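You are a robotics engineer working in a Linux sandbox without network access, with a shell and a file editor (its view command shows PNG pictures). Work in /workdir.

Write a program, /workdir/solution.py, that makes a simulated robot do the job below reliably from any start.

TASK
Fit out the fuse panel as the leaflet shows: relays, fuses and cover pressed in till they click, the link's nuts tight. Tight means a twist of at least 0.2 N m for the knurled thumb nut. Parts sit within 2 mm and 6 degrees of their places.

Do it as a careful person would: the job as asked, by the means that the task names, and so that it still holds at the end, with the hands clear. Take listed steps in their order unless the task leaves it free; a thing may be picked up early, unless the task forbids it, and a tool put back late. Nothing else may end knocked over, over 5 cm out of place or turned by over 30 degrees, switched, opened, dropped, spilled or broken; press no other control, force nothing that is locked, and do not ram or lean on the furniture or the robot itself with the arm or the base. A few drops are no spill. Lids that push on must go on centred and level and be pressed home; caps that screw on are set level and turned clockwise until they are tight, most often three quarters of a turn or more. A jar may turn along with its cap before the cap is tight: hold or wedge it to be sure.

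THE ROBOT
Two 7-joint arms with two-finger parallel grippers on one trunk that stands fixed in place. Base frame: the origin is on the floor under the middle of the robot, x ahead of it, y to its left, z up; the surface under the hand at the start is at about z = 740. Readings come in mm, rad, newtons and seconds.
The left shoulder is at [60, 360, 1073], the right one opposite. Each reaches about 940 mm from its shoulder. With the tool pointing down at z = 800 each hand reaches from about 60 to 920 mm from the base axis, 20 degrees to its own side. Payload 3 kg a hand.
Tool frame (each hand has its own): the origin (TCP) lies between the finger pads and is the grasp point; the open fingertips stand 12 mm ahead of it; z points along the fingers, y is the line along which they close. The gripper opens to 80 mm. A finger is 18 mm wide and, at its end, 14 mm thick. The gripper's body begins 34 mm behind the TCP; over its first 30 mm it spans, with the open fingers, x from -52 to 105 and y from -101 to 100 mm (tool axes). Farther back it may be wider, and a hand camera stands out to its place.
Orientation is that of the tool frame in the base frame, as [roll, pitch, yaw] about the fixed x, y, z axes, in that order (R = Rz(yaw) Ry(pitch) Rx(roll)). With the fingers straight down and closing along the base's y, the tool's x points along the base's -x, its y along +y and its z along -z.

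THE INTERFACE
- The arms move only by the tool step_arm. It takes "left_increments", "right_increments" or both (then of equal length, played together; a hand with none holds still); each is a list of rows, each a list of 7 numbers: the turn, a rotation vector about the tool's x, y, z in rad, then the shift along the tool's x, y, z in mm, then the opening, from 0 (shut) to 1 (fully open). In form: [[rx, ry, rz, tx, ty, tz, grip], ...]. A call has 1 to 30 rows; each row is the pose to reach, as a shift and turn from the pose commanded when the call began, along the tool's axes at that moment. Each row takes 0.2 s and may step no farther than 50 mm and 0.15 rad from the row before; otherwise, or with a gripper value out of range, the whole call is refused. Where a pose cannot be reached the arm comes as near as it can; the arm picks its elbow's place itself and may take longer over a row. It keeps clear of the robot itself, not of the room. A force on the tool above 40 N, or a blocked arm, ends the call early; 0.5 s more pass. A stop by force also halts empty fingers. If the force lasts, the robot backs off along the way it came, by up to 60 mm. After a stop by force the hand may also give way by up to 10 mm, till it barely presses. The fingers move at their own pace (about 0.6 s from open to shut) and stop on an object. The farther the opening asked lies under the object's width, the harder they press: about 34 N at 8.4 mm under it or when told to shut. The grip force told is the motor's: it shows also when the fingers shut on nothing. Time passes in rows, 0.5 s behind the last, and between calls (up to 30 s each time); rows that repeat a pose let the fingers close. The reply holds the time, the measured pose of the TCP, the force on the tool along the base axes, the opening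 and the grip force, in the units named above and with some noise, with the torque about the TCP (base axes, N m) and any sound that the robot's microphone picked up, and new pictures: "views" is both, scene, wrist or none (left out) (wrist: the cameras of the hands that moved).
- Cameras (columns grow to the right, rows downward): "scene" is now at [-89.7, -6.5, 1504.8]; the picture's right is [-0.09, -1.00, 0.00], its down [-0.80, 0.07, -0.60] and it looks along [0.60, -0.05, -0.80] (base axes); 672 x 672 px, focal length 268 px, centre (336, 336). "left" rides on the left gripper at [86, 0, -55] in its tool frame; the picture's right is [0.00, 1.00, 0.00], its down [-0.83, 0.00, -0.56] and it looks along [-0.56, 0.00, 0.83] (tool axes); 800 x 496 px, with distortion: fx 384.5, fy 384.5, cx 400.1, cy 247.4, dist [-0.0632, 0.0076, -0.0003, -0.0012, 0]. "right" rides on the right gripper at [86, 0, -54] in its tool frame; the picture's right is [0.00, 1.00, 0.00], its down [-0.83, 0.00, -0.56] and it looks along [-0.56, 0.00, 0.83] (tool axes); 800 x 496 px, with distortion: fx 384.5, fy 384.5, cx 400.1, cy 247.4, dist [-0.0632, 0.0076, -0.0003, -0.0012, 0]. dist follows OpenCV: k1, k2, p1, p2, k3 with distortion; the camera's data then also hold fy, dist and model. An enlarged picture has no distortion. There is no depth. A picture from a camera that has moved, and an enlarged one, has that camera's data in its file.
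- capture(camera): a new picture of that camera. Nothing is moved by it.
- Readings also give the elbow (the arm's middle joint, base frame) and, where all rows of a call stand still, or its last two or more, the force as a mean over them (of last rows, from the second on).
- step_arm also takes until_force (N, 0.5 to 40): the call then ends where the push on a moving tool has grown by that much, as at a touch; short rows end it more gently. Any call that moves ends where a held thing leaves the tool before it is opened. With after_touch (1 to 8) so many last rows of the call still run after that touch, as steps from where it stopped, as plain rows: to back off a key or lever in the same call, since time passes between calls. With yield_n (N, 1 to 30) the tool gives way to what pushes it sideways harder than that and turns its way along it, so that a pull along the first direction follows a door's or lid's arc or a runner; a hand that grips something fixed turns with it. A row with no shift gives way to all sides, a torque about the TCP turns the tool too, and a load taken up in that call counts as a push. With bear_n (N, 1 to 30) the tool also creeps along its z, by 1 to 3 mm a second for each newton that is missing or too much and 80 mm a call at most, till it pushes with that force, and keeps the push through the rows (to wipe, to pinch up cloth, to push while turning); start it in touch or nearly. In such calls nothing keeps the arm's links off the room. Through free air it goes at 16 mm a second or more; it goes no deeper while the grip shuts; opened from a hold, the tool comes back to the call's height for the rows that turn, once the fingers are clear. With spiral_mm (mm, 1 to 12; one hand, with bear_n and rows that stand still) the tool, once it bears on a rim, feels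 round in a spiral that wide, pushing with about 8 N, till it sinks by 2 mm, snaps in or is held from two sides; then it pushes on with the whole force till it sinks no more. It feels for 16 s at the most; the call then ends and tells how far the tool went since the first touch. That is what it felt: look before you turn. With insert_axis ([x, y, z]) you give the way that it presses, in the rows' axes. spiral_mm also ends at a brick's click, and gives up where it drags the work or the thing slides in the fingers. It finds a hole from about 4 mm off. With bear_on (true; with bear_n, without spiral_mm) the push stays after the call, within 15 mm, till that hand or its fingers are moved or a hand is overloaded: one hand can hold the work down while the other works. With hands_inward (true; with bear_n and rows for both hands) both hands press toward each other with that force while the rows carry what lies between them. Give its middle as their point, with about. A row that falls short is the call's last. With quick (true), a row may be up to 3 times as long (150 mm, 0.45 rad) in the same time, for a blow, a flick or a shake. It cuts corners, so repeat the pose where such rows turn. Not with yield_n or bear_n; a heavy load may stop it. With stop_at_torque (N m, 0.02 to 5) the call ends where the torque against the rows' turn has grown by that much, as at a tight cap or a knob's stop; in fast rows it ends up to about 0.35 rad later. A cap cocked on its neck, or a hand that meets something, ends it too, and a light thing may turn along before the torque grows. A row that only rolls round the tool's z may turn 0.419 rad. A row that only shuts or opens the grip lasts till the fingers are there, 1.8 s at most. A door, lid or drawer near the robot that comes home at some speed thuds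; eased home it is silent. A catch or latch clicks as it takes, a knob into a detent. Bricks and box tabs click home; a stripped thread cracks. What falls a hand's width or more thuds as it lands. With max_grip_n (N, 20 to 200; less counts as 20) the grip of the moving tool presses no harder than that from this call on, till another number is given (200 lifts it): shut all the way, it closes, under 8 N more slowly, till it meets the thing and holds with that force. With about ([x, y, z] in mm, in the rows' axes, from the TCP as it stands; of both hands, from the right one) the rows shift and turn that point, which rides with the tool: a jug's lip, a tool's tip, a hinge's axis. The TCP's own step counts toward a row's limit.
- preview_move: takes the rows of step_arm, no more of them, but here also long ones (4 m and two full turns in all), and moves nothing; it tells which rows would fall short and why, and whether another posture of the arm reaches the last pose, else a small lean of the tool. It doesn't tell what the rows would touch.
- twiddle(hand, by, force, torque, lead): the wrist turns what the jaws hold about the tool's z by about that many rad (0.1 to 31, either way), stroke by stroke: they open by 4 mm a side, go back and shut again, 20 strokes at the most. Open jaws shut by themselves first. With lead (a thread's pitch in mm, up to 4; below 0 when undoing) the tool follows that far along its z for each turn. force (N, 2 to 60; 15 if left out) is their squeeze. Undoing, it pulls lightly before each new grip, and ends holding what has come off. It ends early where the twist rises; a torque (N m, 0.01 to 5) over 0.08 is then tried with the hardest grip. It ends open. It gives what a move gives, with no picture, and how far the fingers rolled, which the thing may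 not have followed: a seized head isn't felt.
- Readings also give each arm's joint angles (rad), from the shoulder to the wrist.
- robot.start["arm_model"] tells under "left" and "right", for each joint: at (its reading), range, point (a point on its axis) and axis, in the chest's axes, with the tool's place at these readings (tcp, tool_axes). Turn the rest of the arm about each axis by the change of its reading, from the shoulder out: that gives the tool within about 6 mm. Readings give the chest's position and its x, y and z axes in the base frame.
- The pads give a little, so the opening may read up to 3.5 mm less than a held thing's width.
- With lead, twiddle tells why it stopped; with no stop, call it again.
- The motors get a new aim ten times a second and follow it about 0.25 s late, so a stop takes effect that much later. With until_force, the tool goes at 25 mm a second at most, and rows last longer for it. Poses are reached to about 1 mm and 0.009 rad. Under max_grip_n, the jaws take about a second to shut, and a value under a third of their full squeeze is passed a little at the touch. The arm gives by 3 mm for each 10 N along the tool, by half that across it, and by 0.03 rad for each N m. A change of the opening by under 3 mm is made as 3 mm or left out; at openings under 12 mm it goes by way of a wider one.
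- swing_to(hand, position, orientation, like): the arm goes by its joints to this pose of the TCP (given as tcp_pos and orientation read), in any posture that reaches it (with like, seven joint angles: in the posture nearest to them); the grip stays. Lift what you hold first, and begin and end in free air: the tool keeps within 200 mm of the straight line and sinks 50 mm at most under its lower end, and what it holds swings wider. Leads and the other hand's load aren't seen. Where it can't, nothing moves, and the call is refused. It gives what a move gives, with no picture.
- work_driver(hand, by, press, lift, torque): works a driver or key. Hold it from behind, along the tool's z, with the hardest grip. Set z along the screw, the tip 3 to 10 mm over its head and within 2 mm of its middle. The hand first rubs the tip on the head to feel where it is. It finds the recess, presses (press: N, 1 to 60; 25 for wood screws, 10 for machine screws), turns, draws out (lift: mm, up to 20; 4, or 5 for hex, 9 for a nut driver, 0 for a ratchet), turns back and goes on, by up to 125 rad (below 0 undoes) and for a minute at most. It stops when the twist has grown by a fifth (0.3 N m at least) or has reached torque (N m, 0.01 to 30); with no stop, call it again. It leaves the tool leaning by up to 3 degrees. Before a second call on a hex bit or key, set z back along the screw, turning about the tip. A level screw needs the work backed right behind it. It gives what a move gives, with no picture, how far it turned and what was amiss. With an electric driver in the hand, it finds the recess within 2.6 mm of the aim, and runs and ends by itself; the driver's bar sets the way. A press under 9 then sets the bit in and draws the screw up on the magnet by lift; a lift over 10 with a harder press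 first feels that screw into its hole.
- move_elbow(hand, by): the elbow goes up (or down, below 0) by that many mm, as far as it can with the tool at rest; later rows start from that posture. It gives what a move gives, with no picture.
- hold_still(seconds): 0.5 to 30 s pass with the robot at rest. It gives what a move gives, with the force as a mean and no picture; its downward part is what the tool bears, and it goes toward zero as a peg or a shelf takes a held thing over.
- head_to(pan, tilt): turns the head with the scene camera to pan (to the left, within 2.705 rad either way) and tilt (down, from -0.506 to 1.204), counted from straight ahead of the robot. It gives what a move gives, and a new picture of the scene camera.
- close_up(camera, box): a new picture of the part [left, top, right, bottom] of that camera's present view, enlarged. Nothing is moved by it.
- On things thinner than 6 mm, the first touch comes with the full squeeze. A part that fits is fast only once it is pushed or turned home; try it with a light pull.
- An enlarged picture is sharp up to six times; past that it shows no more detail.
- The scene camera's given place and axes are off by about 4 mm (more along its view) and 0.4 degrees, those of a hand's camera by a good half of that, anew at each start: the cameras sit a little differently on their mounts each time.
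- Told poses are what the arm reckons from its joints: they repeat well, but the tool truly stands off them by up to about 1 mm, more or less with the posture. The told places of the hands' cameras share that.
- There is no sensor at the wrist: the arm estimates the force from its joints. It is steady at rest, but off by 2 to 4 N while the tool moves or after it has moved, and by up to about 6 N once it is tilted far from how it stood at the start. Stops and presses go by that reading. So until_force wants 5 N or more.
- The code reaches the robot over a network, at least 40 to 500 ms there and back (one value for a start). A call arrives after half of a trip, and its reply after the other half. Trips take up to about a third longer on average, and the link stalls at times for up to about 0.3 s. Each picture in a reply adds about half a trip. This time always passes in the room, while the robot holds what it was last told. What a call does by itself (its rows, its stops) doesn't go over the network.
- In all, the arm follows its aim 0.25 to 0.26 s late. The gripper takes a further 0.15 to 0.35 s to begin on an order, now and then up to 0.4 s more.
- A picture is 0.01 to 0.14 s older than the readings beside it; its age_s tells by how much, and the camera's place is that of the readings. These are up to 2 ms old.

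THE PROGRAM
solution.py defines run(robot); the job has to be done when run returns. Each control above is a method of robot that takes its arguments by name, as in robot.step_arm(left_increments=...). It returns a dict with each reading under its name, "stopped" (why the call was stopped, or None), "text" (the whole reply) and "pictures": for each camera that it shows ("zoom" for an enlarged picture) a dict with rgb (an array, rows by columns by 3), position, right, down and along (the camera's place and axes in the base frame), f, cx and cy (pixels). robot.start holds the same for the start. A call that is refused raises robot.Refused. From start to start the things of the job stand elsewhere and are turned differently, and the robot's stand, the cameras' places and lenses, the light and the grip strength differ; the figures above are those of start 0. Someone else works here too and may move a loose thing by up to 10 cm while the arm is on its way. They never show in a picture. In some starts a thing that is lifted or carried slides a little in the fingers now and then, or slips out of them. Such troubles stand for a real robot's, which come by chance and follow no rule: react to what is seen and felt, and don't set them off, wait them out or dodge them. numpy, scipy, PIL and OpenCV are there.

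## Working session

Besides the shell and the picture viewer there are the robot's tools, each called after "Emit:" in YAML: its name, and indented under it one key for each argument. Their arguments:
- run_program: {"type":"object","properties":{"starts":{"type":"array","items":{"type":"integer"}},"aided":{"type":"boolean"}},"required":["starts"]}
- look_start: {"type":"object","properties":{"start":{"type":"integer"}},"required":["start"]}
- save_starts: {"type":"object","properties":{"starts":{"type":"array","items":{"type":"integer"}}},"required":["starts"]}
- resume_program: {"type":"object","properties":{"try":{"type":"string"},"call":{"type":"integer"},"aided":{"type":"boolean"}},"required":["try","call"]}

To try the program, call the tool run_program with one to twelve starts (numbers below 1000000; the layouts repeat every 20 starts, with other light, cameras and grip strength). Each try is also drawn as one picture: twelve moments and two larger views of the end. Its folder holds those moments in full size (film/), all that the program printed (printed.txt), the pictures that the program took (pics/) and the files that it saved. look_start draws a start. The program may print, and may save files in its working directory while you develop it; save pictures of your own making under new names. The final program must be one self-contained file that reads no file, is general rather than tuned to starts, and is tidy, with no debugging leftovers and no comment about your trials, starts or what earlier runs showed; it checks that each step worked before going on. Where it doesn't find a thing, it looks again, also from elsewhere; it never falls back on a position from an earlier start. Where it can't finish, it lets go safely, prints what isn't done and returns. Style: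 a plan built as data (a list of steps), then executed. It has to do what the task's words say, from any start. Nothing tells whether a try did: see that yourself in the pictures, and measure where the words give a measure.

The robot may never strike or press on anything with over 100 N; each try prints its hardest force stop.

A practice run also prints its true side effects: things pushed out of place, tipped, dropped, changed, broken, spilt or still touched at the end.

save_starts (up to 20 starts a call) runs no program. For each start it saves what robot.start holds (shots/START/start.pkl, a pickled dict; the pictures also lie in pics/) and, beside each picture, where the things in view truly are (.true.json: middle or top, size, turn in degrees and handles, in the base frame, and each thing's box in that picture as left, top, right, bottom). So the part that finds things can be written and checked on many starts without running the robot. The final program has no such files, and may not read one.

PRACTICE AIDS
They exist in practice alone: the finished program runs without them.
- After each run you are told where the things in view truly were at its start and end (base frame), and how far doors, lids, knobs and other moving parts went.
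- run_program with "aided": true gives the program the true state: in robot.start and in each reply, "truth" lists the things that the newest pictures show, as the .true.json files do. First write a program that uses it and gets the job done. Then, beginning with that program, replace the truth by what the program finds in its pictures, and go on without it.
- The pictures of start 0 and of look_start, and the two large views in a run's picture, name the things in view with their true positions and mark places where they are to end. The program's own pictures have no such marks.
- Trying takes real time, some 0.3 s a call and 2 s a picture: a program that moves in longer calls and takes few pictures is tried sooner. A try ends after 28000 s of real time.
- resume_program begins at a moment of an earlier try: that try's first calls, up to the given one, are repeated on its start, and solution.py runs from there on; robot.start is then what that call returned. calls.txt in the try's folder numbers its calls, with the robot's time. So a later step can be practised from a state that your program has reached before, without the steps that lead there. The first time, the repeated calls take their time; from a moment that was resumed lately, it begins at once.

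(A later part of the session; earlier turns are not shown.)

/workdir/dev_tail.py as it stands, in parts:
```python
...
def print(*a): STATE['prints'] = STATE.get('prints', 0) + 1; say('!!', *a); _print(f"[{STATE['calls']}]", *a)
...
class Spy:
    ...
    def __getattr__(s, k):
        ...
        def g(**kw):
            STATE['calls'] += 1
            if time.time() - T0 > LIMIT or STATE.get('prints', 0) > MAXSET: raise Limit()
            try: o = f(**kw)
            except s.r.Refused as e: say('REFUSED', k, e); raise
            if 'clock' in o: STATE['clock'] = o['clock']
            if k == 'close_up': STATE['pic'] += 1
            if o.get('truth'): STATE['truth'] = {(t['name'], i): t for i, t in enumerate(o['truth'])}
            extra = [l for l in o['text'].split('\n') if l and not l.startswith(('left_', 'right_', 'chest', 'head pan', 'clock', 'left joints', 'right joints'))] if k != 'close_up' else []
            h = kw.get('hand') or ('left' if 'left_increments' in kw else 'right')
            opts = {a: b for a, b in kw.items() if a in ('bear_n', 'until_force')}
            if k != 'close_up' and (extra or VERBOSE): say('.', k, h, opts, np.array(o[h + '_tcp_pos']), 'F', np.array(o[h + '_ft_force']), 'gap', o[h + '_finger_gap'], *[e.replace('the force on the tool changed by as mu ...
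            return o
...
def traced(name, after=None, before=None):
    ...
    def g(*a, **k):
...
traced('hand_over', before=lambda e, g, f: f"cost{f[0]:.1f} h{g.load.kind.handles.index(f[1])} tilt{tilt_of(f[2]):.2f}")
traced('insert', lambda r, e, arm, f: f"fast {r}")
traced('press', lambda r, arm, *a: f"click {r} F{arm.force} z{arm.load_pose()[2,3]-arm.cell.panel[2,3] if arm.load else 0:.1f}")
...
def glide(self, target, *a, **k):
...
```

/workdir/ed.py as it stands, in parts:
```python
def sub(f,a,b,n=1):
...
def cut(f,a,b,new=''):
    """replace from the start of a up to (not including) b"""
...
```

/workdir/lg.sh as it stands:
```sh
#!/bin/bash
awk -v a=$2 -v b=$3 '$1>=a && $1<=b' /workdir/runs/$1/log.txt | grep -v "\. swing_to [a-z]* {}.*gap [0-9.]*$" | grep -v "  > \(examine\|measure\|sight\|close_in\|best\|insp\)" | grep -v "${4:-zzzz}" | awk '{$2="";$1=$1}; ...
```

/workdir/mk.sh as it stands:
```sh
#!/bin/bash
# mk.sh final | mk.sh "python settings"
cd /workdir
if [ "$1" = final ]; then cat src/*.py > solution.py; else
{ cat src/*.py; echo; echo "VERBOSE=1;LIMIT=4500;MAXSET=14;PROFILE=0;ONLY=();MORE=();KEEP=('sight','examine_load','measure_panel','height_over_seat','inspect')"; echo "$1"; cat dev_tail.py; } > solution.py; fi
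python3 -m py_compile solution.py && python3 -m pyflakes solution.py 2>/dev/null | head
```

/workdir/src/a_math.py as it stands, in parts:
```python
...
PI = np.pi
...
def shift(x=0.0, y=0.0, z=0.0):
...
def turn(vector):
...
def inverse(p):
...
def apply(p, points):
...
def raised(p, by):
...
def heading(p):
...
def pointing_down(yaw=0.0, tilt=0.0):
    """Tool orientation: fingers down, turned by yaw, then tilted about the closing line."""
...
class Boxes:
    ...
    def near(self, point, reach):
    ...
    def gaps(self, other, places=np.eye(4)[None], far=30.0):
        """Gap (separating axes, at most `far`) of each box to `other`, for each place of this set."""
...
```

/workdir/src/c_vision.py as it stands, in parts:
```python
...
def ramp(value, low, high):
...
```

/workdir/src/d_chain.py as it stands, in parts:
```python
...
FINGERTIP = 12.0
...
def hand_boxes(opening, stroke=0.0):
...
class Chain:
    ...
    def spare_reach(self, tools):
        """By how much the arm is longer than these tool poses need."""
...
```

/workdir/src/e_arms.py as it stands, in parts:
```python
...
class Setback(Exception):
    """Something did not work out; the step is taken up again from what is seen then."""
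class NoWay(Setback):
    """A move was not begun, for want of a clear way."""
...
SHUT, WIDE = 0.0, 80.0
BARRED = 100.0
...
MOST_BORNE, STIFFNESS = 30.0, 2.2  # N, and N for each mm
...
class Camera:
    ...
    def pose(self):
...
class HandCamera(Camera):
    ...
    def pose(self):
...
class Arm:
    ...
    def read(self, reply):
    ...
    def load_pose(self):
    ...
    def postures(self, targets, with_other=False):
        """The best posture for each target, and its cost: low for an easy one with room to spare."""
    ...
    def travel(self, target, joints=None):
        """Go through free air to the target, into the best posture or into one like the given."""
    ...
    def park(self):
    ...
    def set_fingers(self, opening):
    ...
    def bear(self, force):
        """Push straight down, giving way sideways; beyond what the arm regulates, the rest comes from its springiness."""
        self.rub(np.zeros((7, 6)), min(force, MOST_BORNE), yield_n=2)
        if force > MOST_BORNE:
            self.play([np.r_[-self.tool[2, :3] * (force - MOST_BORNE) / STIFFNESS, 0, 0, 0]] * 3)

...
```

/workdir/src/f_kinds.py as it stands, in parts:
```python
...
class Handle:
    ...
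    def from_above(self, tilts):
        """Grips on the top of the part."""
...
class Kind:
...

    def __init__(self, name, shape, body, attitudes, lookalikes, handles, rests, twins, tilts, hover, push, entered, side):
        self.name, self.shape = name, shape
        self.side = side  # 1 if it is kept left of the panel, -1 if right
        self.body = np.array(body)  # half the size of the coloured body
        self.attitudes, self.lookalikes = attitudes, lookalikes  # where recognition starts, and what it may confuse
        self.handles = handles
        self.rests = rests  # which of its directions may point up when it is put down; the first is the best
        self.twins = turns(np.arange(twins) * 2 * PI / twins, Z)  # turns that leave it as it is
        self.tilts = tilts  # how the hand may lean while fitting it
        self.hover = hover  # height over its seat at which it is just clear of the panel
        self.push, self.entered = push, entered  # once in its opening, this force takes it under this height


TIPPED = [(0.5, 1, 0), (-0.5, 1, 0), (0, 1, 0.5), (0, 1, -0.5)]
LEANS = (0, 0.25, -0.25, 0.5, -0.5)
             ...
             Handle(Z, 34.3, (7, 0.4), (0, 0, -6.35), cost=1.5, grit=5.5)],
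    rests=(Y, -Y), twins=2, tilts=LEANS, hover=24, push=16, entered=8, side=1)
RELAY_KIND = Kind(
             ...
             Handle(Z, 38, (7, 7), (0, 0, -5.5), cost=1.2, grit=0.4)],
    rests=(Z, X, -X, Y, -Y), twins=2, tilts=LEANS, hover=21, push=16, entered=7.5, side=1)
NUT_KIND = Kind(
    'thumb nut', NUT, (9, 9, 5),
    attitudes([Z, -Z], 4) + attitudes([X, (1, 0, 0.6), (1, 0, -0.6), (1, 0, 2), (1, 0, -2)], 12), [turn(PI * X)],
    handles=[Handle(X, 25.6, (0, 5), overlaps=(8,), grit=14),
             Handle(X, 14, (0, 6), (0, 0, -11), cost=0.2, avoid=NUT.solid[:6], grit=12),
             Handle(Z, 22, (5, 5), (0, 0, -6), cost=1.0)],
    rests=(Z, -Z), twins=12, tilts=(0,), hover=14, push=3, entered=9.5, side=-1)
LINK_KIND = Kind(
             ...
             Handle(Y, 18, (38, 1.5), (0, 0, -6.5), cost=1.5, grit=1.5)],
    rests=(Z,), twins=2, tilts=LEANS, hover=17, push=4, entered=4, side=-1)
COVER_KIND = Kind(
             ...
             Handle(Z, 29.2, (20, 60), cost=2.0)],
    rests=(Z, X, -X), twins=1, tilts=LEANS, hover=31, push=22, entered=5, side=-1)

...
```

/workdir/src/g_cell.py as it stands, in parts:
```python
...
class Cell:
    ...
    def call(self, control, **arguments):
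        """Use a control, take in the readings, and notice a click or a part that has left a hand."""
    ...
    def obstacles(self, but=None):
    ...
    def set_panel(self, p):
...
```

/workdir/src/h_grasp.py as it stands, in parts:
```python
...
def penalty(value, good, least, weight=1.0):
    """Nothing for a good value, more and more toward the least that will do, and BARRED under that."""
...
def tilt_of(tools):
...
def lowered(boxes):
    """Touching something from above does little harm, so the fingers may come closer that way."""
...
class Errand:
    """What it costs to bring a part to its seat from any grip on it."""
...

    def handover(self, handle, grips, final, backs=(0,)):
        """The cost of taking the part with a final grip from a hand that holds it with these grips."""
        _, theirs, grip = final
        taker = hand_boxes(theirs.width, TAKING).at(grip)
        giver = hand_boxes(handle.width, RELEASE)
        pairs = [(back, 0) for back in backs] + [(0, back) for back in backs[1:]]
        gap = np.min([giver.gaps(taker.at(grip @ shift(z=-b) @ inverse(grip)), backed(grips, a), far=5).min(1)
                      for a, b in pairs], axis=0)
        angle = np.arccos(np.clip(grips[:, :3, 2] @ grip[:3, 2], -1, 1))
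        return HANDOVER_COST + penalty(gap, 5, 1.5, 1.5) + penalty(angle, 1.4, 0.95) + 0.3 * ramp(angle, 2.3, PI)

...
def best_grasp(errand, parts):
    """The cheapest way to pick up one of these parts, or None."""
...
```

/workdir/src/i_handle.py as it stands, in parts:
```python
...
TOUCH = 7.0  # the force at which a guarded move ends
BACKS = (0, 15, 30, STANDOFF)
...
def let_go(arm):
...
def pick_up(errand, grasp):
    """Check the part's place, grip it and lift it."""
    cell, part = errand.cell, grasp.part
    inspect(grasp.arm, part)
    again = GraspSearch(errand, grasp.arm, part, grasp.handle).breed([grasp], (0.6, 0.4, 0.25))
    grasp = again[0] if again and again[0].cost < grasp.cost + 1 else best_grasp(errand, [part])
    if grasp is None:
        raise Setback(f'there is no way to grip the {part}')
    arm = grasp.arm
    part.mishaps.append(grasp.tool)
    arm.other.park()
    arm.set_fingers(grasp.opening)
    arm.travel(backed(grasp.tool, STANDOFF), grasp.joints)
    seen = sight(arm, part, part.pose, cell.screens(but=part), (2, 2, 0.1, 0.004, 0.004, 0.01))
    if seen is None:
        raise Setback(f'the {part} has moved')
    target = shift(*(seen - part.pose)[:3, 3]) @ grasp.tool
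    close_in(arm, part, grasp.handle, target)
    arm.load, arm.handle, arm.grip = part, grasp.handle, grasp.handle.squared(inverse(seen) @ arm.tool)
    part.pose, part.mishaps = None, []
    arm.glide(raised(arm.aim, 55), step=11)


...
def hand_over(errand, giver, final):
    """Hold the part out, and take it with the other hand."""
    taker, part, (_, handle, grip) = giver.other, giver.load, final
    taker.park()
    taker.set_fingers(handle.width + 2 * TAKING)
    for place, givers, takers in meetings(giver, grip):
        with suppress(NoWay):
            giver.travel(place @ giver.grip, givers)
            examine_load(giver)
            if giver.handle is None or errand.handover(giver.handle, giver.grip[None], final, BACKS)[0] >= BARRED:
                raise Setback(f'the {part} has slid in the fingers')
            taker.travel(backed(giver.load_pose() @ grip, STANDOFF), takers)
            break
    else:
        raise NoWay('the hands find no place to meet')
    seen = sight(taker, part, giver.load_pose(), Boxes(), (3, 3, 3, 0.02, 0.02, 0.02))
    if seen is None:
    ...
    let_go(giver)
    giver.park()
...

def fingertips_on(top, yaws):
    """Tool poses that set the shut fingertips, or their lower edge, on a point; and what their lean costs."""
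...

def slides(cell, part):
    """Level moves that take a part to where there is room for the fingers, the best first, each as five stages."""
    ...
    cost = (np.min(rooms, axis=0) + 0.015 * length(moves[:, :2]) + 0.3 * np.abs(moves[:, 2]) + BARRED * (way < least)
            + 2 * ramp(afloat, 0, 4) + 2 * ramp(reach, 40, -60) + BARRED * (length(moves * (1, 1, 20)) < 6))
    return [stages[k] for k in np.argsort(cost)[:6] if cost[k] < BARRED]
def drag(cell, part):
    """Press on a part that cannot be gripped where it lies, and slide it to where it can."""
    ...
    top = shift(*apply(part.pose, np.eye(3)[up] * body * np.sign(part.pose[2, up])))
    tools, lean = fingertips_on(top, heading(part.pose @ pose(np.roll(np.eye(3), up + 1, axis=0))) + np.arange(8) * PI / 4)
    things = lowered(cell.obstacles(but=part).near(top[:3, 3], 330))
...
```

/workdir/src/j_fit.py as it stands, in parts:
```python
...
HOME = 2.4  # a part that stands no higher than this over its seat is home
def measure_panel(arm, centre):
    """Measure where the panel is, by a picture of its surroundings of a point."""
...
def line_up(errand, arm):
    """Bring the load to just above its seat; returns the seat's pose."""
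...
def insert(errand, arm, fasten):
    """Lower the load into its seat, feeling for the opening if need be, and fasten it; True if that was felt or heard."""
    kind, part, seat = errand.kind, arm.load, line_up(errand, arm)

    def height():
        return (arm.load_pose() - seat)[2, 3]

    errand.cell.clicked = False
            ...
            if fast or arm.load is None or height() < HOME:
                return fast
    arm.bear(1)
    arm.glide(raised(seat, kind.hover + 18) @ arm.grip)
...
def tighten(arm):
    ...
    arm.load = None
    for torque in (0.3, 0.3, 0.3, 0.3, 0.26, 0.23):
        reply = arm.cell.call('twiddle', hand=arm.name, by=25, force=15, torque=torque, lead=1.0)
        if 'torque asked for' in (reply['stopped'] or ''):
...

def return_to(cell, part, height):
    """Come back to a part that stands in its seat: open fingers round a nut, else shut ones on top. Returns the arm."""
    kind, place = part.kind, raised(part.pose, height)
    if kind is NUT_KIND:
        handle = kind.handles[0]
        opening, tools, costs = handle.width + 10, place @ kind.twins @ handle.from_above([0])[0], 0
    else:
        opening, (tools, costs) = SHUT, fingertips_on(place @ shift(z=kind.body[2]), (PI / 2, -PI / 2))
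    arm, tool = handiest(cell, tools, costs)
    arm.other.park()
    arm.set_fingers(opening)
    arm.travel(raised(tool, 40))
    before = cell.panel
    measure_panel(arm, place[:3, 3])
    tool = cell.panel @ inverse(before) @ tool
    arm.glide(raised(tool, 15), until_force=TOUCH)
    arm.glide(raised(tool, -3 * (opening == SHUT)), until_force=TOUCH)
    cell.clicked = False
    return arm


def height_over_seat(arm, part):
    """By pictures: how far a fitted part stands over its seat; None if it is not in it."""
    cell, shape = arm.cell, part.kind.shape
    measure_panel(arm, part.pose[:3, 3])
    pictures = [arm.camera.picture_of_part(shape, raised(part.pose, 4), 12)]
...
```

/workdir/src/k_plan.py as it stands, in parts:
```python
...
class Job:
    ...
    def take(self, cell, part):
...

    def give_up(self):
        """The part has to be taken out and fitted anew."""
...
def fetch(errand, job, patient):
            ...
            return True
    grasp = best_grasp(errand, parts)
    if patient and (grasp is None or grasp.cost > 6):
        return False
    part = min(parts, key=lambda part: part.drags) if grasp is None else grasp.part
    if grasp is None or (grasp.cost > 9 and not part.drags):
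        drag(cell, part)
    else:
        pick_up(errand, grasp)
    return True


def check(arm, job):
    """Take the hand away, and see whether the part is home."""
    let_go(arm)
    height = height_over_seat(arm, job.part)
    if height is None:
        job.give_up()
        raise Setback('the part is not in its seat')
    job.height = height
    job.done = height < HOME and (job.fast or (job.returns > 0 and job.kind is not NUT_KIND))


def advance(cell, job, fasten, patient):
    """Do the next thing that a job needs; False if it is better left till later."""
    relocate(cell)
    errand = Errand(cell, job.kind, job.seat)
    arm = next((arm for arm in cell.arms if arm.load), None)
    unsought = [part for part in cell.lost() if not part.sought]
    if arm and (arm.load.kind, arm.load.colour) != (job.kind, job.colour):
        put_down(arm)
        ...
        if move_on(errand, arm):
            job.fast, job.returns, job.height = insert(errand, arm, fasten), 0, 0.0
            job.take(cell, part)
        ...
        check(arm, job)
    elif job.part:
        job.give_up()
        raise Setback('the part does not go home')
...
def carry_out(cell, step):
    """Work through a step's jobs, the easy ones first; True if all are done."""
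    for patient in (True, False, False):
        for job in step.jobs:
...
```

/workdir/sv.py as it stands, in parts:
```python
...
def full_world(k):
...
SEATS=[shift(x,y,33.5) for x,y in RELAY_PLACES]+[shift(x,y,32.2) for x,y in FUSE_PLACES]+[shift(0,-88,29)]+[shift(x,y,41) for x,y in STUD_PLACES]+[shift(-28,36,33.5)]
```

```bash
cd /workdir && ./lg.sh 019_start0 66 90 | sed 's/stops so far.*//'; ./lg.sh 019_start0 490 590 | sed 's/stops so far.*//'
```

```text
67  = h1 in tool[-0.4 -0.1 14.9] up[0.01, 0.01, -1.0] gap23.0 lag0.5 sup0.75/61 terr[0.1 0.4 -0.7]
67  > insert right
70  = h1 in tool[-0.4 -0. 14.8] up[0.0, 0.0, -1.0] gap23.0 lag0.9 sup0.67/61 terr[0.5 -0. -0.2]
71  = [630.2 -89.2 739.4] yaw0.06 sup0.82/168
72  . right {uf: 7.0} [677.5 -5.6 809.2] F [0.9 0.4 1.6] gap 23.0
72  aimerr [-0.6 -0.1 0.4] 0.005
73  = h1 in tool[-0.5 -0.1 14.8] up[0.0, 0.0, -1.0] gap23.0 lag0.5 sup0.65/62 terr[0.5 -0.2 -1.1]
74  = [630.1 -89.5 739.4] yaw0.05 sup0.80/153
75  . right {uf: 7.0} [677.7 -5.9 806.1] F [-0.2 -2. 1.7] gap 23.0
75  aimerr [-0.3 -0. 0.4] 0.003
76  . right {uf: 7.0} [678.8 -6. 796.8] F [0. -2.1 2.8] gap 23.0 stopped in row 6 (right hand): TOUCH
77  . right {bear: 16} [679.1 -6.1 792.3] F [-3.1 -3. 14.9] gap 23.0
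77  > press right
78  . right {bear: 23} [679.1 -6.2 790.9] F [0.2 -2.9 20.5] gap 23.0
79  . right {bear: 30} [678. -6.4 790.3] F [-2.9 -1.8 30.4] gap 23.0
80  . right {bear: 30.0} [677.7 -6.3 787.6] F [1.9 -0.6 3.2] gap 23.0 heard: snap 
81  . hold_still right [677.7 -6.3 787.6] F [0.7 -1.2 3. ] gap 23.0 
82  . right [677.7 -6.3 787.6] F [-2.1 -2.8 8.4] gap 23.0 
83  . right {bear: 1} [677.7 -6.3 787.7] F [-0.2 -1.6 2.3] gap 23.0 
83  = click True F[-0.2 -1.6 2.3] z33.5
83  = fast True
84  . right [677.6 -6.4 787.5] F [-0.2 -1.6 2.6] gap 31.0 
85  . right [677.5 -6.4 831.9] F [0.3 0.5 1.2] gap 31.0 
85  aimerr [0.4 0.1 -0.8] 0.001
85  > height_over_seat right black relay
86  = [630.2 -89.4 739.3] yaw0.04 sup0.82/176
87  = 0.02893358174617333 sup0.72/48
87  > work_on blue relay at (48, 36) on the panel
87  = blue relay right h0 cost1.5 tilt0.16 genes[-1.73, -0.25, -15.16, 0.0, 0.0, 0.0, 0.0, -0.0, 4.73] at[502.4 126.4 771.9]
87  > pick_up
88  . swing_to right [500.1 131.9 868.4] F [0.3 -0.9 1. ] gap 31.0 
90  . swing_to right [534.1 125.1 858.7] F [1.2 0.1 -0.4] gap 31.0 
490  . right {uf: 7.0} [660. -178.2 796.2] F [-2.3 -0.3 0.7] gap 24.8 
490  aimerr [0.1 -0.7 0.6] 0.005
491  = h0 in tool[-0.7 0. 1.6] up[-0.06, -0.03, -1.0] gap24.8 lag1.5 sup0.78/49 terr[-0.8 -0. -1.3]
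492  = [629. -89.1 739. ] yaw-0.05 sup0.80/82
493  . right {uf: 7.0} [659.4 -177.6 792.1] F [-1.2 -0.4 1.1] gap 24.8 
493  aimerr [-0.3 -0.4 -0.5] 0.005
494  . right {uf: 7.0} [659.9 -177.7 787.1] F [-1.3 -0.4 1.9] gap 24.8 
495  . right {bear: 3} [659.9 -177.7 787. ] F [-2. -0.5 4.5] gap 24.8 
495  > tighten right
496  . right {bear: 3} [659.7 -178. 787. ] F [0.8 -1.7 1.5] gap 24.8 
497  . right {bear: 1} [659.7 -178.1 787. ] F [0. -1.1 1.8] gap 24.8 
497  = fast False
498  . right [659.7 -178.1 787. ] F [-1.6 -0.8 1.3] gap 32.8 
499  . right [658.8 -181.2 831.7] F [-1.6 -0.4 0.1] gap 32.8 
499  aimerr [-1. -0.2 -0.2] 0.000
499  > height_over_seat right black thumb nut
500  = [629.1 -89. 738.7] yaw-0.06 sup0.84/136
501  = 5.3812167824423796 sup0.59/54
501  > return_to black thumb nut
502  . right [659. -180.9 832. ] F [-1.9 0.1 0.4] gap 35.8 
503  . swing_to right [659.3 -177.2 834. ] F [0.6 0.4 -0.1] gap 35.8 
504  = [629. -89.7 739.1] yaw-0.13 sup0.85/118
505  . right {uf: 7.0} [658.9 -178.1 810. ] F [-0.6 0.3 2. ] gap 35.8 
505  aimerr [0.1 -0.3 0.5] 0.001
506  . right {uf: 7.0} [658.4 -178.2 794.6] F [-1.8 -1.5 0.8] gap 35.8 
506  aimerr [-0.4 -0.4 0.1] 0.001
506  > tighten right
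507  . twiddle right [658.7 -178.3 793. ] F [-0.4 1.8 1.6] gap 38.8 
508  . twiddle right [658.6 -177.7 791.7] F [0.2 0.5 -1. ] gap 38.8 
509  . twiddle right [657.9 -178.3 792. ] F [-1.1 -1.6 2. ] gap 39.2 
510  . right [657.8 -178.4 792. ] F [-1. -1.6 2. ] gap 47.2 
511  . right [658.3 -178.7 835.9] F [-2.2 0.4 1.5] gap 47.2 
511  aimerr [0.3 -0. -1.1] 0.000
511  > height_over_seat right black thumb nut
512  = [628.6 -89.6 739.4] yaw-0.57 sup0.84/163
513  = -0.8228770230315376 sup0.70/53
513  > work_on black thumb nut at (-30, -88) on the panel
513  = black thumb nut right h0 cost0.1 tilt0.02 genes[-0.01, -0.03, -3.05, -3.27, 0.0, 0.0, -0.0, 0.0, 4.97] at[494. -423.1 764.2]
513  > pick_up
514  . swing_to right [658.3 -178.7 906.6] F [-2.5 -0.4 -1. ] gap 47.2 
515  . swing_to right [494.3 -393. 859.8] F [0.2 0.6 3.8] gap 47.2 
517  . swing_to right [467.8 -408.7 859.9] F [-0.1 -1.9 -1.4] gap 47.2 
518  = [494.4 -423.8 760.7] sup0.53/138 terr[0.4 -0.9 -2.3]
519  . right [467.9 -408.7 859.9] F [-0.1 -2. -1.2] gap 35.2 
520  . swing_to right [494.6 -423.4 809. ] F [0.3 1. 1. ] gap 35.2 
521  = sup0.76/54 d[-1.3 0.3 0. ] a0.004 terr[-0.9 -0.6 -2.2]
522  . right {uf: 7.0} [492.7 -423.5 790.4] F [-2.4 0.4 1.5] gap 35.2 
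522  aimerr [-0.3 -0.5 -0.4] 0.003
523  . right {uf: 7.0} [493. -424. 763.7] F [-0.5 0. 2.1] gap 35.2 
523  aimerr [-0.1 -0.5 -0.1] 0.003
524  . right [492.9 -423.9 763.8] F [-0.5 0. 2.1] gap 24.8 
524  = miss[-0.2 -0.4 -0. ] gap24.8
525  . right [493.2 -423.7 818.6] F [-0.4 -1.8 -0.8] gap 24.8 
525  aimerr [0.1 -0.2 -0.2] 0.005
526  = h0 in tool[1.1 0. 2.3] up[0.01, 0.01, -1.0] gap24.8 lag1.3 sup0.77/48 terr[0.5 -0.8 -1.7]
526  > insert right
527  . swing_to right [596.5 -177.2 884.9] F [-0.6 2.5 2. ] gap 24.8 
528  . swing_to right [596.4 -176.9 814.5] F [-2.7 -0.8 -0.7] gap 24.8 
529  = h0 in tool[1.1 -0. 2.3] up[0.01, 0.0, -1.0] gap24.8 lag1.5 sup0.76/50 terr[-0.5 -0.2 -1.8]
530  = [628.1 -89.2 739.4] yaw-0.54 sup0.85/135
531  . right {uf: 7.0} [595.9 -176.7 796.4] F [-0.3 -0.9 1.9] gap 24.8 
531  aimerr [-0.3 0. -0.3] 0.004
532  = h0 in tool[1.2 -0. 2.3] up[0.01, 0.0, -1.0] gap24.8 lag1.7 sup0.75/50 terr[0.1 0. -1.9]
533  = [627.9 -89.2 739.4] yaw-0.53 sup0.85/98
534  . right {uf: 7.0} [595.6 -176.8 793.5] F [-1.4 0.5 1.3] gap 24.5 
534  aimerr [-0.3 -0.2 -0.1] 0.005
535  . right {uf: 7.0} [595.6 -177. 787.6] F [-0.1 0.3 0.9] gap 24.5 
536  . right {bear: 3} [595.6 -177. 787.6] F [-0.9 0.1 3.3] gap 24.5 
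536  > tighten right
537  . twiddle right [595.3 -175.4 786.7] F [-1.8 0. 0.4] gap 39.0 
538  . twiddle right [593.2 -175.6 787.8] F [0.7 -0.2 1.3] gap 59.0 
539  . twiddle right [593.3 -175.8 787.5] F [-1.8 -0.9 0.9] gap 38.5 
539  = fast True
540  . right [593.3 -175.8 787.5] F [-1.8 -0.9 0.9] gap 46.5 
541  . right [593.2 -176.2 832.8] F [-0.5 0.7 3.4] gap 46.5 
541  aimerr [-0.7 -0.3 0.3] 0.001
541  > height_over_seat right black thumb nut
542  = [625.8 -89. 739.2] yaw-1.84 sup0.80/167
543  = -0.8046231140618829 sup0.70/54
543  > work_on black thumb nut at (30, -88) on the panel
543  > work_on black thumb nut at (-30, -88) on the panel
543  > work_on black thumb nut at (30, -88) on the panel
543  > work_on black thumb nut at (-30, -88) on the panel
543  > work_on clear cover at (-28, 36) on the panel
543  = clear cover right h0 cost0.1 tilt0.01 genes[0.0, -8.28, -12.24, -0.0, 1.0, -0.0, 0.0, 0.0, 6.71] at[694.4 -411.6 771.4]
543  > pick_up
544  . swing_to right [663.7 -360.7 879.2] F [-1.4 0. 1.8] gap 46.5 
546  . swing_to right [685. -407.3 893.6] F [-0.5 -0.8 -0.5] gap 46.5 
547  = [689.8 -405.4 757.8] sup0.68/197 terr[0.8 -0.4 -3.2]
548  . right [685.1 -407.3 893.5] F [-0.5 -0.8 -0.6] gap 58.5 
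549  . swing_to right [595.2 -264. 960. ] F [-0.4 1.1 2.2] gap 58.5 
550  . swing_to right [695.1 -410.7 816.3] F [-0.8 0.5 2.2] gap 58.5 
551  = sup0.81/83 d[-1.2 1.6 -0.1] a0.003 terr[-0.4 1.2 -3.3]
552  . right {uf: 7.0} [693.4 -409.4 798.3] F [-1.2 -0.2 -0.6] gap 58.5 
552  aimerr [-0.1 -0.3 -0.2] 0.004
553  . right {uf: 7.0} [693.1 -409.5 771.6] F [0.4 0.1 1.3] gap 58.5 
553  aimerr [-0. -0. 0.1] 0.004
554  . right [693. -409.6 771.5] F [0.5 0.1 1.2] gap 43.2 
554  = miss[-0.1 -0.1 -0. ] gap43.2
555  . right [693.1 -409.8 826.4] F [0.5 -0.7 -0.8] gap 43.2 
555  aimerr [-0. -0.3 -0.1] 0.004
556  = h0 in tool[-6.1 -0.1 12.4] up[0.0, 0.01, -1.0] gap43.2 lag1.3 sup0.81/55 terr[0.4 -0.1 -2.1]
556  > insert right
557  . swing_to right [693.4 -409.3 896.8] F [-0.3 -1.5 1.3] gap 43.2 
558  . swing_to right [599. -58.5 834.3] F [-0.8 -0.7 -0.2] gap 43.2 
559  = h0 in tool[-6. -0.1 12.4] up[0.0, 0.0, -1.0] gap43.2 lag1.2 sup0.85/55 terr[0.2 -0.5 -2.1]
560  = [626.1 -88.4 739.3] yaw-1.88 sup0.74/212
561  . right {uf: 7.0} [599. -57.4 815.9] F [1.2 0.4 1.3] gap 43.2 
561  aimerr [-0. 0.1 -0.3] 0.001
562  = h0 in tool[-6. -0.1 12.4] up[0.0, 0.0, -1.0] gap43.2 lag0.8 sup0.87/55 terr[0.3 0.5 -2.5]
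563  = [626. -88.6 739.3] yaw-1.87 sup0.68/193
564  . right {uf: 7.0} [599. -57.5 812.9] F [0.4 -0.9 2.5] gap 43.2 
564  aimerr [0. 0.1 -0.4] 0.001
565  . right {uf: 7.0} [599.5 -57.8 785.5] F [-1.8 -0.7 5.8] gap 43.2 
565  aimerr [0.5 -0.2 2.2] 0.007
566  . right {bear: 22} [599.2 -57.9 784.4] F [-3.5 -0.9 21.7] gap 43.2 heard: snap 
566  > press right
567  . right {bear: 1} [599.2 -57.9 784.4] F [2.2 5.2 1.9] gap 43.2 
567  = click True F[2.2 5.2 1.9] z32.6
567  = fast True
568  . right [599.2 -57.9 784.4] F [-1.6 -0.3 -1.2] gap 51.2 
569  . right [599.1 -59.1 829.8] F [-2.5 0.3 0.7] gap 51.2 
569  aimerr [-0.6 -1.4 0.4] 0.009
569  > height_over_seat right clear cover
570  = [625.7 -88.4 739.1] yaw-1.89 sup0.69/210
571  = 2.821510515181785 sup0.72/82
571  > return_to clear cover
572  . swing_to right [349.6 -370. 1049.7] F [0.9 -0.7 0.1] gap 51.2 
573  . left [350. 449.8 1050.2] F [2.6 2.2 -0.7] gap 0.0 
574  . swing_to left [599.1 -51.8 842.2] F [-0.1 1.8 -0.7] gap 0.0 
575  = [626.2 -88.3 739.4] yaw-1.65 sup0.69/257
576  . left {uf: 7.0} [598.9 -51.8 817.7] F [1.2 2.6 1.3] gap 0.0 
576  aimerr [-0.4 -0.2 0.4] 0.004
577  . left {uf: 7.0} [599.2 -51.8 800.9] F [0.6 2.1 3.3] gap 0.0 
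577  aimerr [-0.1 -0.2 1.6] 0.004
577  > press left
578  . left {bear: 23} [599.1 -51.7 800.7] F [-0.5 2.6 23. ] gap 0.0 
579  . left {bear: 30} [599.1 -51.7 800.6] F [-1.7 3.2 31.8] gap 0.0 
580  . left {bear: 30.0} [599. -51.7 800.6] F [1.6 1.8 30.3] gap 0.0 
581  . left [599.1 -51.7 800.6] F [-0.2 3. 34.6] gap 0.0 
582  . left {bear: 1} [597.3 -50.3 801. ] F [1.9 0.6 0.3] gap 0.0 
582  = click False F[1.9 0.6 0.3] z0.0
583  . left [597.3 -50.3 801. ] F [1.6 1. 0.4] gap 8.0 
584  . left [597.3 -49.8 845.1] F [0.8 1.1 -1.2] gap 8.0 
584  aimerr [-0.1 0.5 -0.9] 0.000
584  > height_over_seat left clear cover
585  = [626.1 -88.2 739.5] yaw-1.71 sup0.66/246
586  = -1.1218257687636424 sup0.71/54
586  > work_on clear cover at (-28, 36) on the panel
586  > work_on clear cover at (-28, 36) on the panel
587  . swing_to left [349.4 449.7 1050.3] F [2.6 3.5 1. ] gap 8.0 
587  !! The panel is fitted out.
```

```bash
cd /workdir && grep -h "twiddle" runs/019_start*/log.txt | sed 's/stops so far: [0-9]*, the hardest at [0-9]* N//' | awk '{$2="";$1=$1};1' | cut -c1-220; find runs/019_start0 -maxdepth 1 -type f ! -name 'fit_*' | head
```

```text
507  . twiddle right {} [ 658.7 -178.3 793. ] F [-0.4 1.8 1.6] gap 38.8 fingers rolled: 16.581 strokes: 6
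508  . twiddle right {} [ 658.6 -177.7 791.7] F [ 0.2 0.5 -1. ] gap 38.8 fingers rolled: 15.708 strokes: 6
509  . twiddle right {} [ 657.9 -178.3 792. ] F [-1.1 -1.6 2. ] gap 39.2 fingers rolled: 4.328 strokes: 5 stopped: the twist at the wrist rose to the torque asked for
537  . twiddle right {} [ 595.3 -175.4 786.7] F [-1.8 0. 0.4] gap 39.0 fingers rolled: 20.769 strokes: 7
538  . twiddle right {} [ 593.2 -175.6 787.8] F [ 0.7 -0.2 1.3] gap 59.0 fingers rolled: 15.533 strokes: 6
539  . twiddle right {} [ 593.3 -175.8 787.5] F [-1.8 -0.9 0.9] gap 38.5 fingers rolled: 1.117 strokes: 4 stopped: the twist at the wrist rose to the torque asked for
566  . twiddle right {} [ 757.2 -179.6 787. ] F [-1. -0.4 0.7] gap 39.2 fingers rolled: 17.279 strokes: 7
567  . twiddle right {} [ 756. -180.6 787.2] F [-1.7 -0.2 0.1] gap 80.1 fingers rolled: 15.708 strokes: 6
568  . twiddle right {} [ 755.6 -181. 787.1] F [ 0.3 0. -0.2] gap 38.9 fingers rolled: 4.555 strokes: 4 stopped: the twist at the wrist rose to the torque asked for
629  . twiddle right {} [ 696. -179.4 786.3] F [-0.1 -0.8 -0.2] gap 39.2 fingers rolled: 16.965 strokes: 7
630  . twiddle right {} [ 694.5 -178.8 786.8] F [-1.3 -1.4 0.3] gap 39.8 fingers rolled: 16.755 strokes: 6
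631  . twiddle right {} [ 695.5 -178.1 786.5] F [-1.7 -1.2 -0.5] gap 38.9 fingers rolled: 3.211 strokes: 4 stopped: the twist at the wrist rose to the torque asked for
498  . twiddle right {} [ 658.6 -179.7 785.5] F [-1.2 0.5 -0.7] gap 39.1 fingers rolled: 17.977 strokes: 7
499  . twiddle right {} [ 657.9 -179.2 786.6] F [-0.4 0.8 0.2] gap 39.1 fingers rolled: 15.708 strokes: 6
500  . twiddle right {} [ 657.5 -179.3 785.8] F [-0.9 1.9 -0.5] gap 39.1 fingers rolled: 3.648 strokes: 4 stopped: the twist at the wrist rose to the torque asked for
566  . twiddle right {} [ 596.5 -177.9 795. ] F [-0.1 0.7 -0.6] gap 39.6 fingers rolled: 17.279 strokes: 7
567  . twiddle right {} [ 596.4 -178.2 793.2] F [-0.3 1.3 -0.1] gap 38.6 fingers rolled: 15.708 strokes: 6
568  . twiddle right {} [ 596.9 -178. 792.4] F [-0.1 -0.5 -1.2] gap 38.4 fingers rolled: 6.807 strokes: 5 stopped: the twist at the wrist rose to the torque asked for
runs/019_start0/log.txt
runs/019_start0/calls.txt
runs/019_start0/prof
runs/019_start0/solution.py
runs/019_start0/printed.txt
runs/019_start0/film.png
```

```bash
cd /workdir && cp -r src src_ctx5 && cat > /tmp/e1.py <<'EOF'
import sys; sys.path.insert(0,'/workdir')
from ed import *
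import inspect as I, ed
print(I.getsource(ed))
EOF
python3 /tmp/e1.py; cat src/a_math.py | head -120
```

```text
def sub(f,a,b,n=1):
    f='/workdir/'+f;s=open(f).read();assert a in s,(f,a);open(f,'w').write(s.replace(a,b) if n==0 else s.replace(a,b,n))
def cut(f,a,b,new=''):
    """replace from the start of a up to (not including) b"""
    f='/workdir/'+f;s=open(f).read();i=s.index(a);j=s.index(b,i+1) if b else len(s);open(f,'w').write(s[:i]+new+s[j:])

"""Fit out the fuse panel: relays, fuses, battery link, thumb nuts and cover.

Lengths are in mm and angles in rad. Poses are 4x4 matrices, in the robot's base
frame unless a name says otherwise. A part's own frame is the one it has once fitted:
x away from the robot, y to the left, z up.
"""
import itertools
from collections import namedtuple
from contextlib import suppress
from functools import lru_cache

import cv2
import numpy as np
from scipy.spatial.transform import Rotation

# ---------------------------------------------------------------- poses and boxes

X, Y, Z = np.eye(3)
PI = np.pi


def dot(a, b):
    return np.einsum('...i,...i->...', a, b)


def length(v):
    return np.sqrt(dot(v, v))


def unit(v):
    return v / (length(v)[..., None] + 1e-12)


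def largest(v):
    return np.maximum(np.maximum(v[..., 0], v[..., 1]), v[..., 2])


def pose(rotation=np.eye(3), position=(0, 0, 0)):
    rotation, position = np.asarray(rotation, float), np.asarray(position, float)
    out = np.zeros(np.broadcast_shapes(rotation.shape[:-2], position.shape[:-1]) + (4, 4))
    out[..., :3, :3], out[..., :3, 3], out[..., 3, 3] = rotation, position, 1
    return out


def shift(x=0.0, y=0.0, z=0.0):
    return pose(position=np.stack(np.broadcast_arrays(x, y, z), -1))


def turn(vector):
    return pose(Rotation.from_rotvec(vector).as_matrix())


def turns(angles, axis):
    return turn(np.multiply.outer(angles, axis))


HALF_TURN = turn(PI * Z)


def inverse(p):
    back = np.swapaxes(p[..., :3, :3], -1, -2)
    return pose(back, -(back @ p[..., :3, 3:])[..., 0])


def apply(p, points):
    return np.asarray(points) @ np.swapaxes(p[..., :3, :3], -1, -2) + (
        p[:3, 3] if p.ndim == 2 else p[..., None, :3, 3])


def rotation_vector(p):
    return Rotation.from_matrix(p[..., :3, :3]).as_rotvec()


def nudge(six):
    """The pose of a shift (first three numbers) and a rotation vector (last three)."""
    return pose(Rotation.from_rotvec(six[3:]).as_matrix(), six[:3])


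def as_six(p):
    return np.r_[p[:3, 3], rotation_vector(p)]


def apart(a, b):
    """Distance and angle between two poses."""
    six = as_six(inverse(a) @ b)
    return length(six[:3]), length(six[3:])


def blend(a, b, share):
    return a @ nudge(share * as_six(inverse(a) @ b))


def raised(p, by):
    return shift(z=by) @ p


def heading(p):
    return np.arctan2(p[1, 0], p[0, 0])


def levelled(p):
    return shift(*p[:3, 3]) @ turn(heading(p) * Z)


def pointing_down(yaw=0.0, tilt=0.0):
    """Tool orientation: fingers down, turned by yaw, then tilted about the closing line."""
    return turn(yaw * Z) @ turn((PI + tilt) * Y)


class Boxes:
    """A set of oriented boxes."""

    def __init__(self, poses=(), halves=()):
        self.poses = np.reshape(poses, (-1, 4, 4))
        self.halves = np.reshape(halves, (-1, 3)).astype(float)

    @staticmethod
    def spanning(*spans):
        """Upright boxes, each given by its (low, high) in x, y and z."""
        spans = np.array(spans, float)
```

```bash
cd /workdir && cat > /tmp/e1.py <<'EOF'
import sys; sys.path.insert(0,'/workdir')
from ed import *
K='src/f_kinds.py'
sub(K,"hover, push, entered, side):","hover, push, entered,\n                 side, clicks):")
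sub(K,"        self.push, self.entered = push, entered  # once in its opening, this force takes it under this height\n","        self.push, self.entered = push, entered  # once in its opening, this force takes it under this height\n        self.clicks = clicks\n")
sub(K,"entered=8, side=1)","entered=8, side=1, clicks=True)")
sub(K,"entered=7.5, side=1)","entered=7.5, side=1, clicks=True)")
sub(K,"entered=9.5, side=-1)","entered=9.5, side=-1, clicks=False)")
sub(K,"entered=4, side=-1)","entered=4, side=-1, clicks=False)")
sub(K,"entered=5, side=-1)","entered=5, side=-1, clicks=True)")

J='src/j_fit.py'
sub(J,'''    """Lower the load into its seat, feeling for the opening if need be, and fasten it; True if that was felt or heard."""
    kind, part, seat = errand.kind, arm.load, line_up(errand, arm)

    def height():
        return (arm.load_pose() - seat)[2, 3]
''','''    """Lower the load into its seat, feeling for the opening if need be, and fasten it.

    Returns whether it was heard or felt to be fast, and how far over home it was felt to stand.
    """
    kind, part, seat = errand.kind, arm.load, line_up(errand, arm)

    def height():
        return (arm.load_pose() - seat)[2, 3]
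''')
sub(J,"                return fast\n","                return fast, height()\n")
sub(J,"""    for torque in (0.3, 0.3, 0.3, 0.3, 0.26, 0.23):
        reply = arm.cell.call('twiddle', hand=arm.name, by=25,""","""    for torque in (0.3, 0.3, 0.3, 0.3, 0.3, 0.26, 0.23):
        reply = arm.cell.call('twiddle', hand=arm.name, by=13,""")
cut(J,"def return_to(","def height_over_seat(",'''def return_to(cell, part, height):
    """Come back to a part that stands in its seat: open fingers round a nut, else shut ones on top.

    Returns the arm, and the pose that its tool would have with the part home.
    """
    kind, place = part.kind, raised(part.pose, height)
    if kind is NUT_KIND:
        handle = kind.handles[0]
        opening, tools, costs = handle.width + 10, place @ kind.twins @ handle.from_above([0])[0], 0
    else:
        opening, (tools, costs) = SHUT, fingertips_on(place @ shift(z=kind.body[2]), LEANS)
    arm, tool = handiest(cell, part, opening, np.array([tools, raised(tools, 40)]), costs)
    arm.other.park()
    arm.set_fingers(opening)
    arm.travel(raised(tool, 40))
    before = cell.panel
    measure_panel(arm, place[:3, 3])
    tool = cell.panel @ inverse(before) @ tool
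    cell.clicked = False
    arm.glide(raised(tool, 15), until_force=TOUCH)
    arm.glide(raised(tool, -3 * (opening == SHUT)), until_force=TOUCH)
    return arm, raised(tool, -height)


''')

H='src/i_handle.py'
cut(H,"def fingertips_on(","def slides(",'''def fingertips_on(top, leans):
    """Tool poses that set the shut fingertips, or their lower edge, on the origin of a level frame; and their costs."""
    yaws, tilts = np.array(list(itertools.product(np.arange(8) * PI / 4, leans))).T
    tools = [top @ pointing_down(yaw, tilt) @ shift(8 * np.sign(tilt), 0, -FINGERTIP) for yaw, tilt in zip(yaws, tilts)]
    return np.array(tools), 3 * np.abs(tilts)


def handiest(cell, part, opening, paths, costs):
    """Of several paths of the tool round a part (stages, paths, 4, 4): the arm that does best, and where it begins."""
    things, tools = lowered(cell.obstacles(but=part).near(part.pose[:3, 3], 330)), paths.reshape(-1, 4, 4)
    room = hand_boxes(opening).gaps(things, tools, far=4).min(1).reshape(len(paths), -1).min(0)
    ends = paths[[0, -1]].reshape(-1, 4, 4)
    strains = [(arm.postures(ends)[1] + penalty(arm.chain.spare_reach(ends), 25, 4)).reshape(2, -1).max(0)
               for arm in cell.arms]
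    totals = np.array(strains) + costs + penalty(room, 4, 0.5, 2)
    if totals.min() >= BARRED:
        raise NoWay(f'neither hand gets to the {part}')
    which, k = np.unravel_index(totals.argmin(), totals.shape)
    return cell.arms[which], paths[0, k]


''')
sub(H,"+ 2 * ramp(reach, 40, -60) +","+ 0.03 * np.maximum(40 - reach, 0) +")
cut(H,"    tools, lean = fingertips_on(top,","            arm.other.park()",'''    square = turn(heading(part.pose @ pose(np.roll(np.eye(3), up + 1, axis=0))) * Z)
    tools, costs = fingertips_on(top @ square, LEANS + (0.75, -0.75))
    for stages in slides(cell, part):
        with suppress(NoWay):
            arm, tool = handiest(cell, part, SHUT, np.r_[np.eye(4)[None], stages][:, None] @ tools, costs)
''')
sub(H,"            if giver.handle is None or errand.handover(giver.handle, giver.grip[None], final, BACKS)[0] >= BARRED:","            if giver.handle is None or errand.handover(giver.handle, giver.grip[None], final, BACKS, 0.6)[0] >= BARRED:")
G='src/h_grasp.py'
sub(G,"final, backs=(0,)):","final, backs=(0,), least_gap=1.5):")
sub(G,"penalty(gap, 5, 1.5, 1.5) + penalty(angle, 1.4, 0.95)","penalty(gap, 5, least_gap, 1.5) + penalty(angle, 1.4, 0.95)")

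E='src/e_arms.py'
sub(E,"        if force > MOST_BORNE:\n","        if force > MOST_BORNE and not self.cell.clicked:\n")

P='src/k_plan.py'
cut(P,"    grasp = best_grasp(errand, parts)\n","def advance(",'''    grasp = best_grasp(errand, parts)
    if patient and (grasp is None or grasp.cost > 6):
        return False
    grasp = grasp or best_grasp(errand, parts) or best_grasp(errand, parts)
    part = min(parts, key=lambda part: part.drags) if grasp is None else grasp.part
    if grasp is None or (grasp.cost > 9 and not part.drags):
        with suppress(NoWay):
            drag(cell, part)
            return True
    if grasp:
        pick_up(errand, grasp)
    return grasp is not None


def check(arm, job, felt):
    """Take the hand away, and make sure that the part is home: by its click and the height felt, else by pictures."""
    let_go(arm)
    if job.kind.clicks and (job.fast or job.returns > 1) and abs(felt) < HOME + 1:
        job.done = True
        return
    height = height_over_seat(arm, job.part)
    if height is not None:
        job.height, job.done = height, job.fast and height < HOME
    elif not job.latched():
        job.give_up()
        raise Setback('the part is not in its seat')


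''')
sub(P,'''    def give_up(self):''','''    def latched(self):
        return self.fast and self.kind.clicks

    def give_up(self):''')
cut(P,"            job.fast, job.returns, job.height = insert","    elif job.part:\n        job.give_up()",'''            (job.fast, felt), job.returns, job.height = insert(errand, arm, fasten), 0, 0.0
            job.take(cell, part)
            check(arm, job, felt)
    elif job.part and job.returns < 3:
        job.returns += 1
        arm, home = return_to(cell, job.part, job.height)
        job.fast |= fasten(arm)
        check(arm, job, (arm.tool - home)[2, 3])
    elif job.part and job.latched():
        job.done = True
''')
sub(P,"for patient in (True, False, False):","for patient in (True, False, False, False):")
D='dev_tail.py'
sub(D,"extra = [l for l in o['text'].split('\\n') if l and not l.startswith(('left_',","extra = [l for l in o['text'].split('\\n') if l and not l.startswith(('stops so far', 'left_',")
sub(D,"""traced('insert', lambda r, e, arm, f: f"fast {r}")""","""traced('insert', lambda r, e, arm, f: f"fast {r[0]} felt {r[1]:.1f}")""")
EOF
python3 /tmp/e1.py && ./mk.sh "" && cat > t12.py <<'EOF'
exec(open('sv.py').read())
# k:i -> can it be dragged / returned to
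for a in sys.argv[1:]:
    k,i=map(int,a.split(':'));c=full_world(k);part=c.parts[i]
    for p,s in zip(c.parts[:i],SEATS): p.seat=s
    c.set_panel(c.panel);t=time.process_time();p0=part.pose
    body=part.kind.body;up=np.argmax(np.abs(part.pose[2,:3]))
    top=shift(*apply(part.pose,np.eye(3)[up]*body*np.sign(part.pose[2,up])))
    square=turn(heading(part.pose@pose(np.roll(np.eye(3),up+1,axis=0)))*Z)
    tools,costs=fingertips_on(top@square,LEANS+(0.75,-0.75));out=[]
    for st in slides(c,part)[:3]:
        try:
            arm,tool=handiest(c,part,SHUT,np.r_[np.eye(4)[None],st][:,None]@tools,costs);r=f'{arm.name} t{tilt_of(tool):.2f}'
        except NoWay: r='noway'
        part.pose=st[-1]@p0;g=best_grasp(Errand(c,part.kind,SEATS[i]),[part])
        out.append(f"{(part.pose-p0)[:2,3].round(0)} {heading(st[-1]):.2f} {r} -> {g and round(g.cost,1)};");part.pose=p0
    part.seat=SEATS[i];c.set_panel(c.panel)
    tools,costs=fingertips_on(part.pose@shift(z=body[2]),LEANS)
    try: arm,tool=handiest(c,part,SHUT,np.array([tools,raised(tools,40)]),costs);out.append(f'ret {arm.name} t{tilt_of(tool):.2f}')
    except NoWay: out.append('ret noway')
    print(a,*out,f'{time.process_time()-t:.0f}s');sys.stdout.flush()
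EOF
export OMP_NUM_THREADS=1 OPENBLAS_NUM_THREADS=1; python3 t12.py 15:0 15:2 1:6 5:3 & python3 t12.py 5:4 11:8 16:6 16:8; wait
```

```text
15:0 [ 11. -38.] 0.59 noway -> None; [ 14. -34.] 0.66 noway -> None; [ 13. -35.] 0.55 noway -> None; ret right t0.50 2s
5:4 [-13.   2.] -0.26 left t0.00 -> 3.9; [11.  2.] -0.28 left t0.00 -> 4.7; [11.  1.] -0.22 left t0.00 -> 4.7; ret left t0.00 4s
15:2 [10. 11.] -0.27 left t0.75 -> 10.0; [10.  1.] -0.16 left t0.75 -> 12.0; [10. 15.] -0.21 left t0.75 -> 9.8; ret right t0.25 3s
11:8 [-5.  7.] -0.27 left t0.00 -> 4.7; [-5. 15.] -0.26 left t0.00 -> 4.8; [-5. -9.] -0.27 left t0.00 -> 4.7; ret left t0.00 5s
1:6 [-16. -16.] 0.02 left t0.00 -> 3.8; [-12.   2.] 0.60 left t0.00 -> 3.8; [-15.  -1.] 0.47 left t0.00 -> 3.8; ret left t0.00 5s
5:3 [-7. -1.] 0.03 left t0.00 -> 7.4; [-8. -8.] -0.10 left t0.00 -> None; [-9. -4.] 0.13 left t0.00 -> 5.3; ret left t0.00 3s
16:6 [-7.  5.] -0.51 left t0.00 -> 4.7; [-11.   0.] -0.70 left t0.00 -> 4.6; [-5. -5.] 0.17 left t0.00 -> None; ret left t0.00 4s
16:8 [ -3. -12.] 0.51 left t0.00 -> 6.3; [-6.  1.] -0.03 left t0.00 -> 9.6; [8. 0.] 0.05 left t0.00 -> 7.6; ret left t0.00 4s
```

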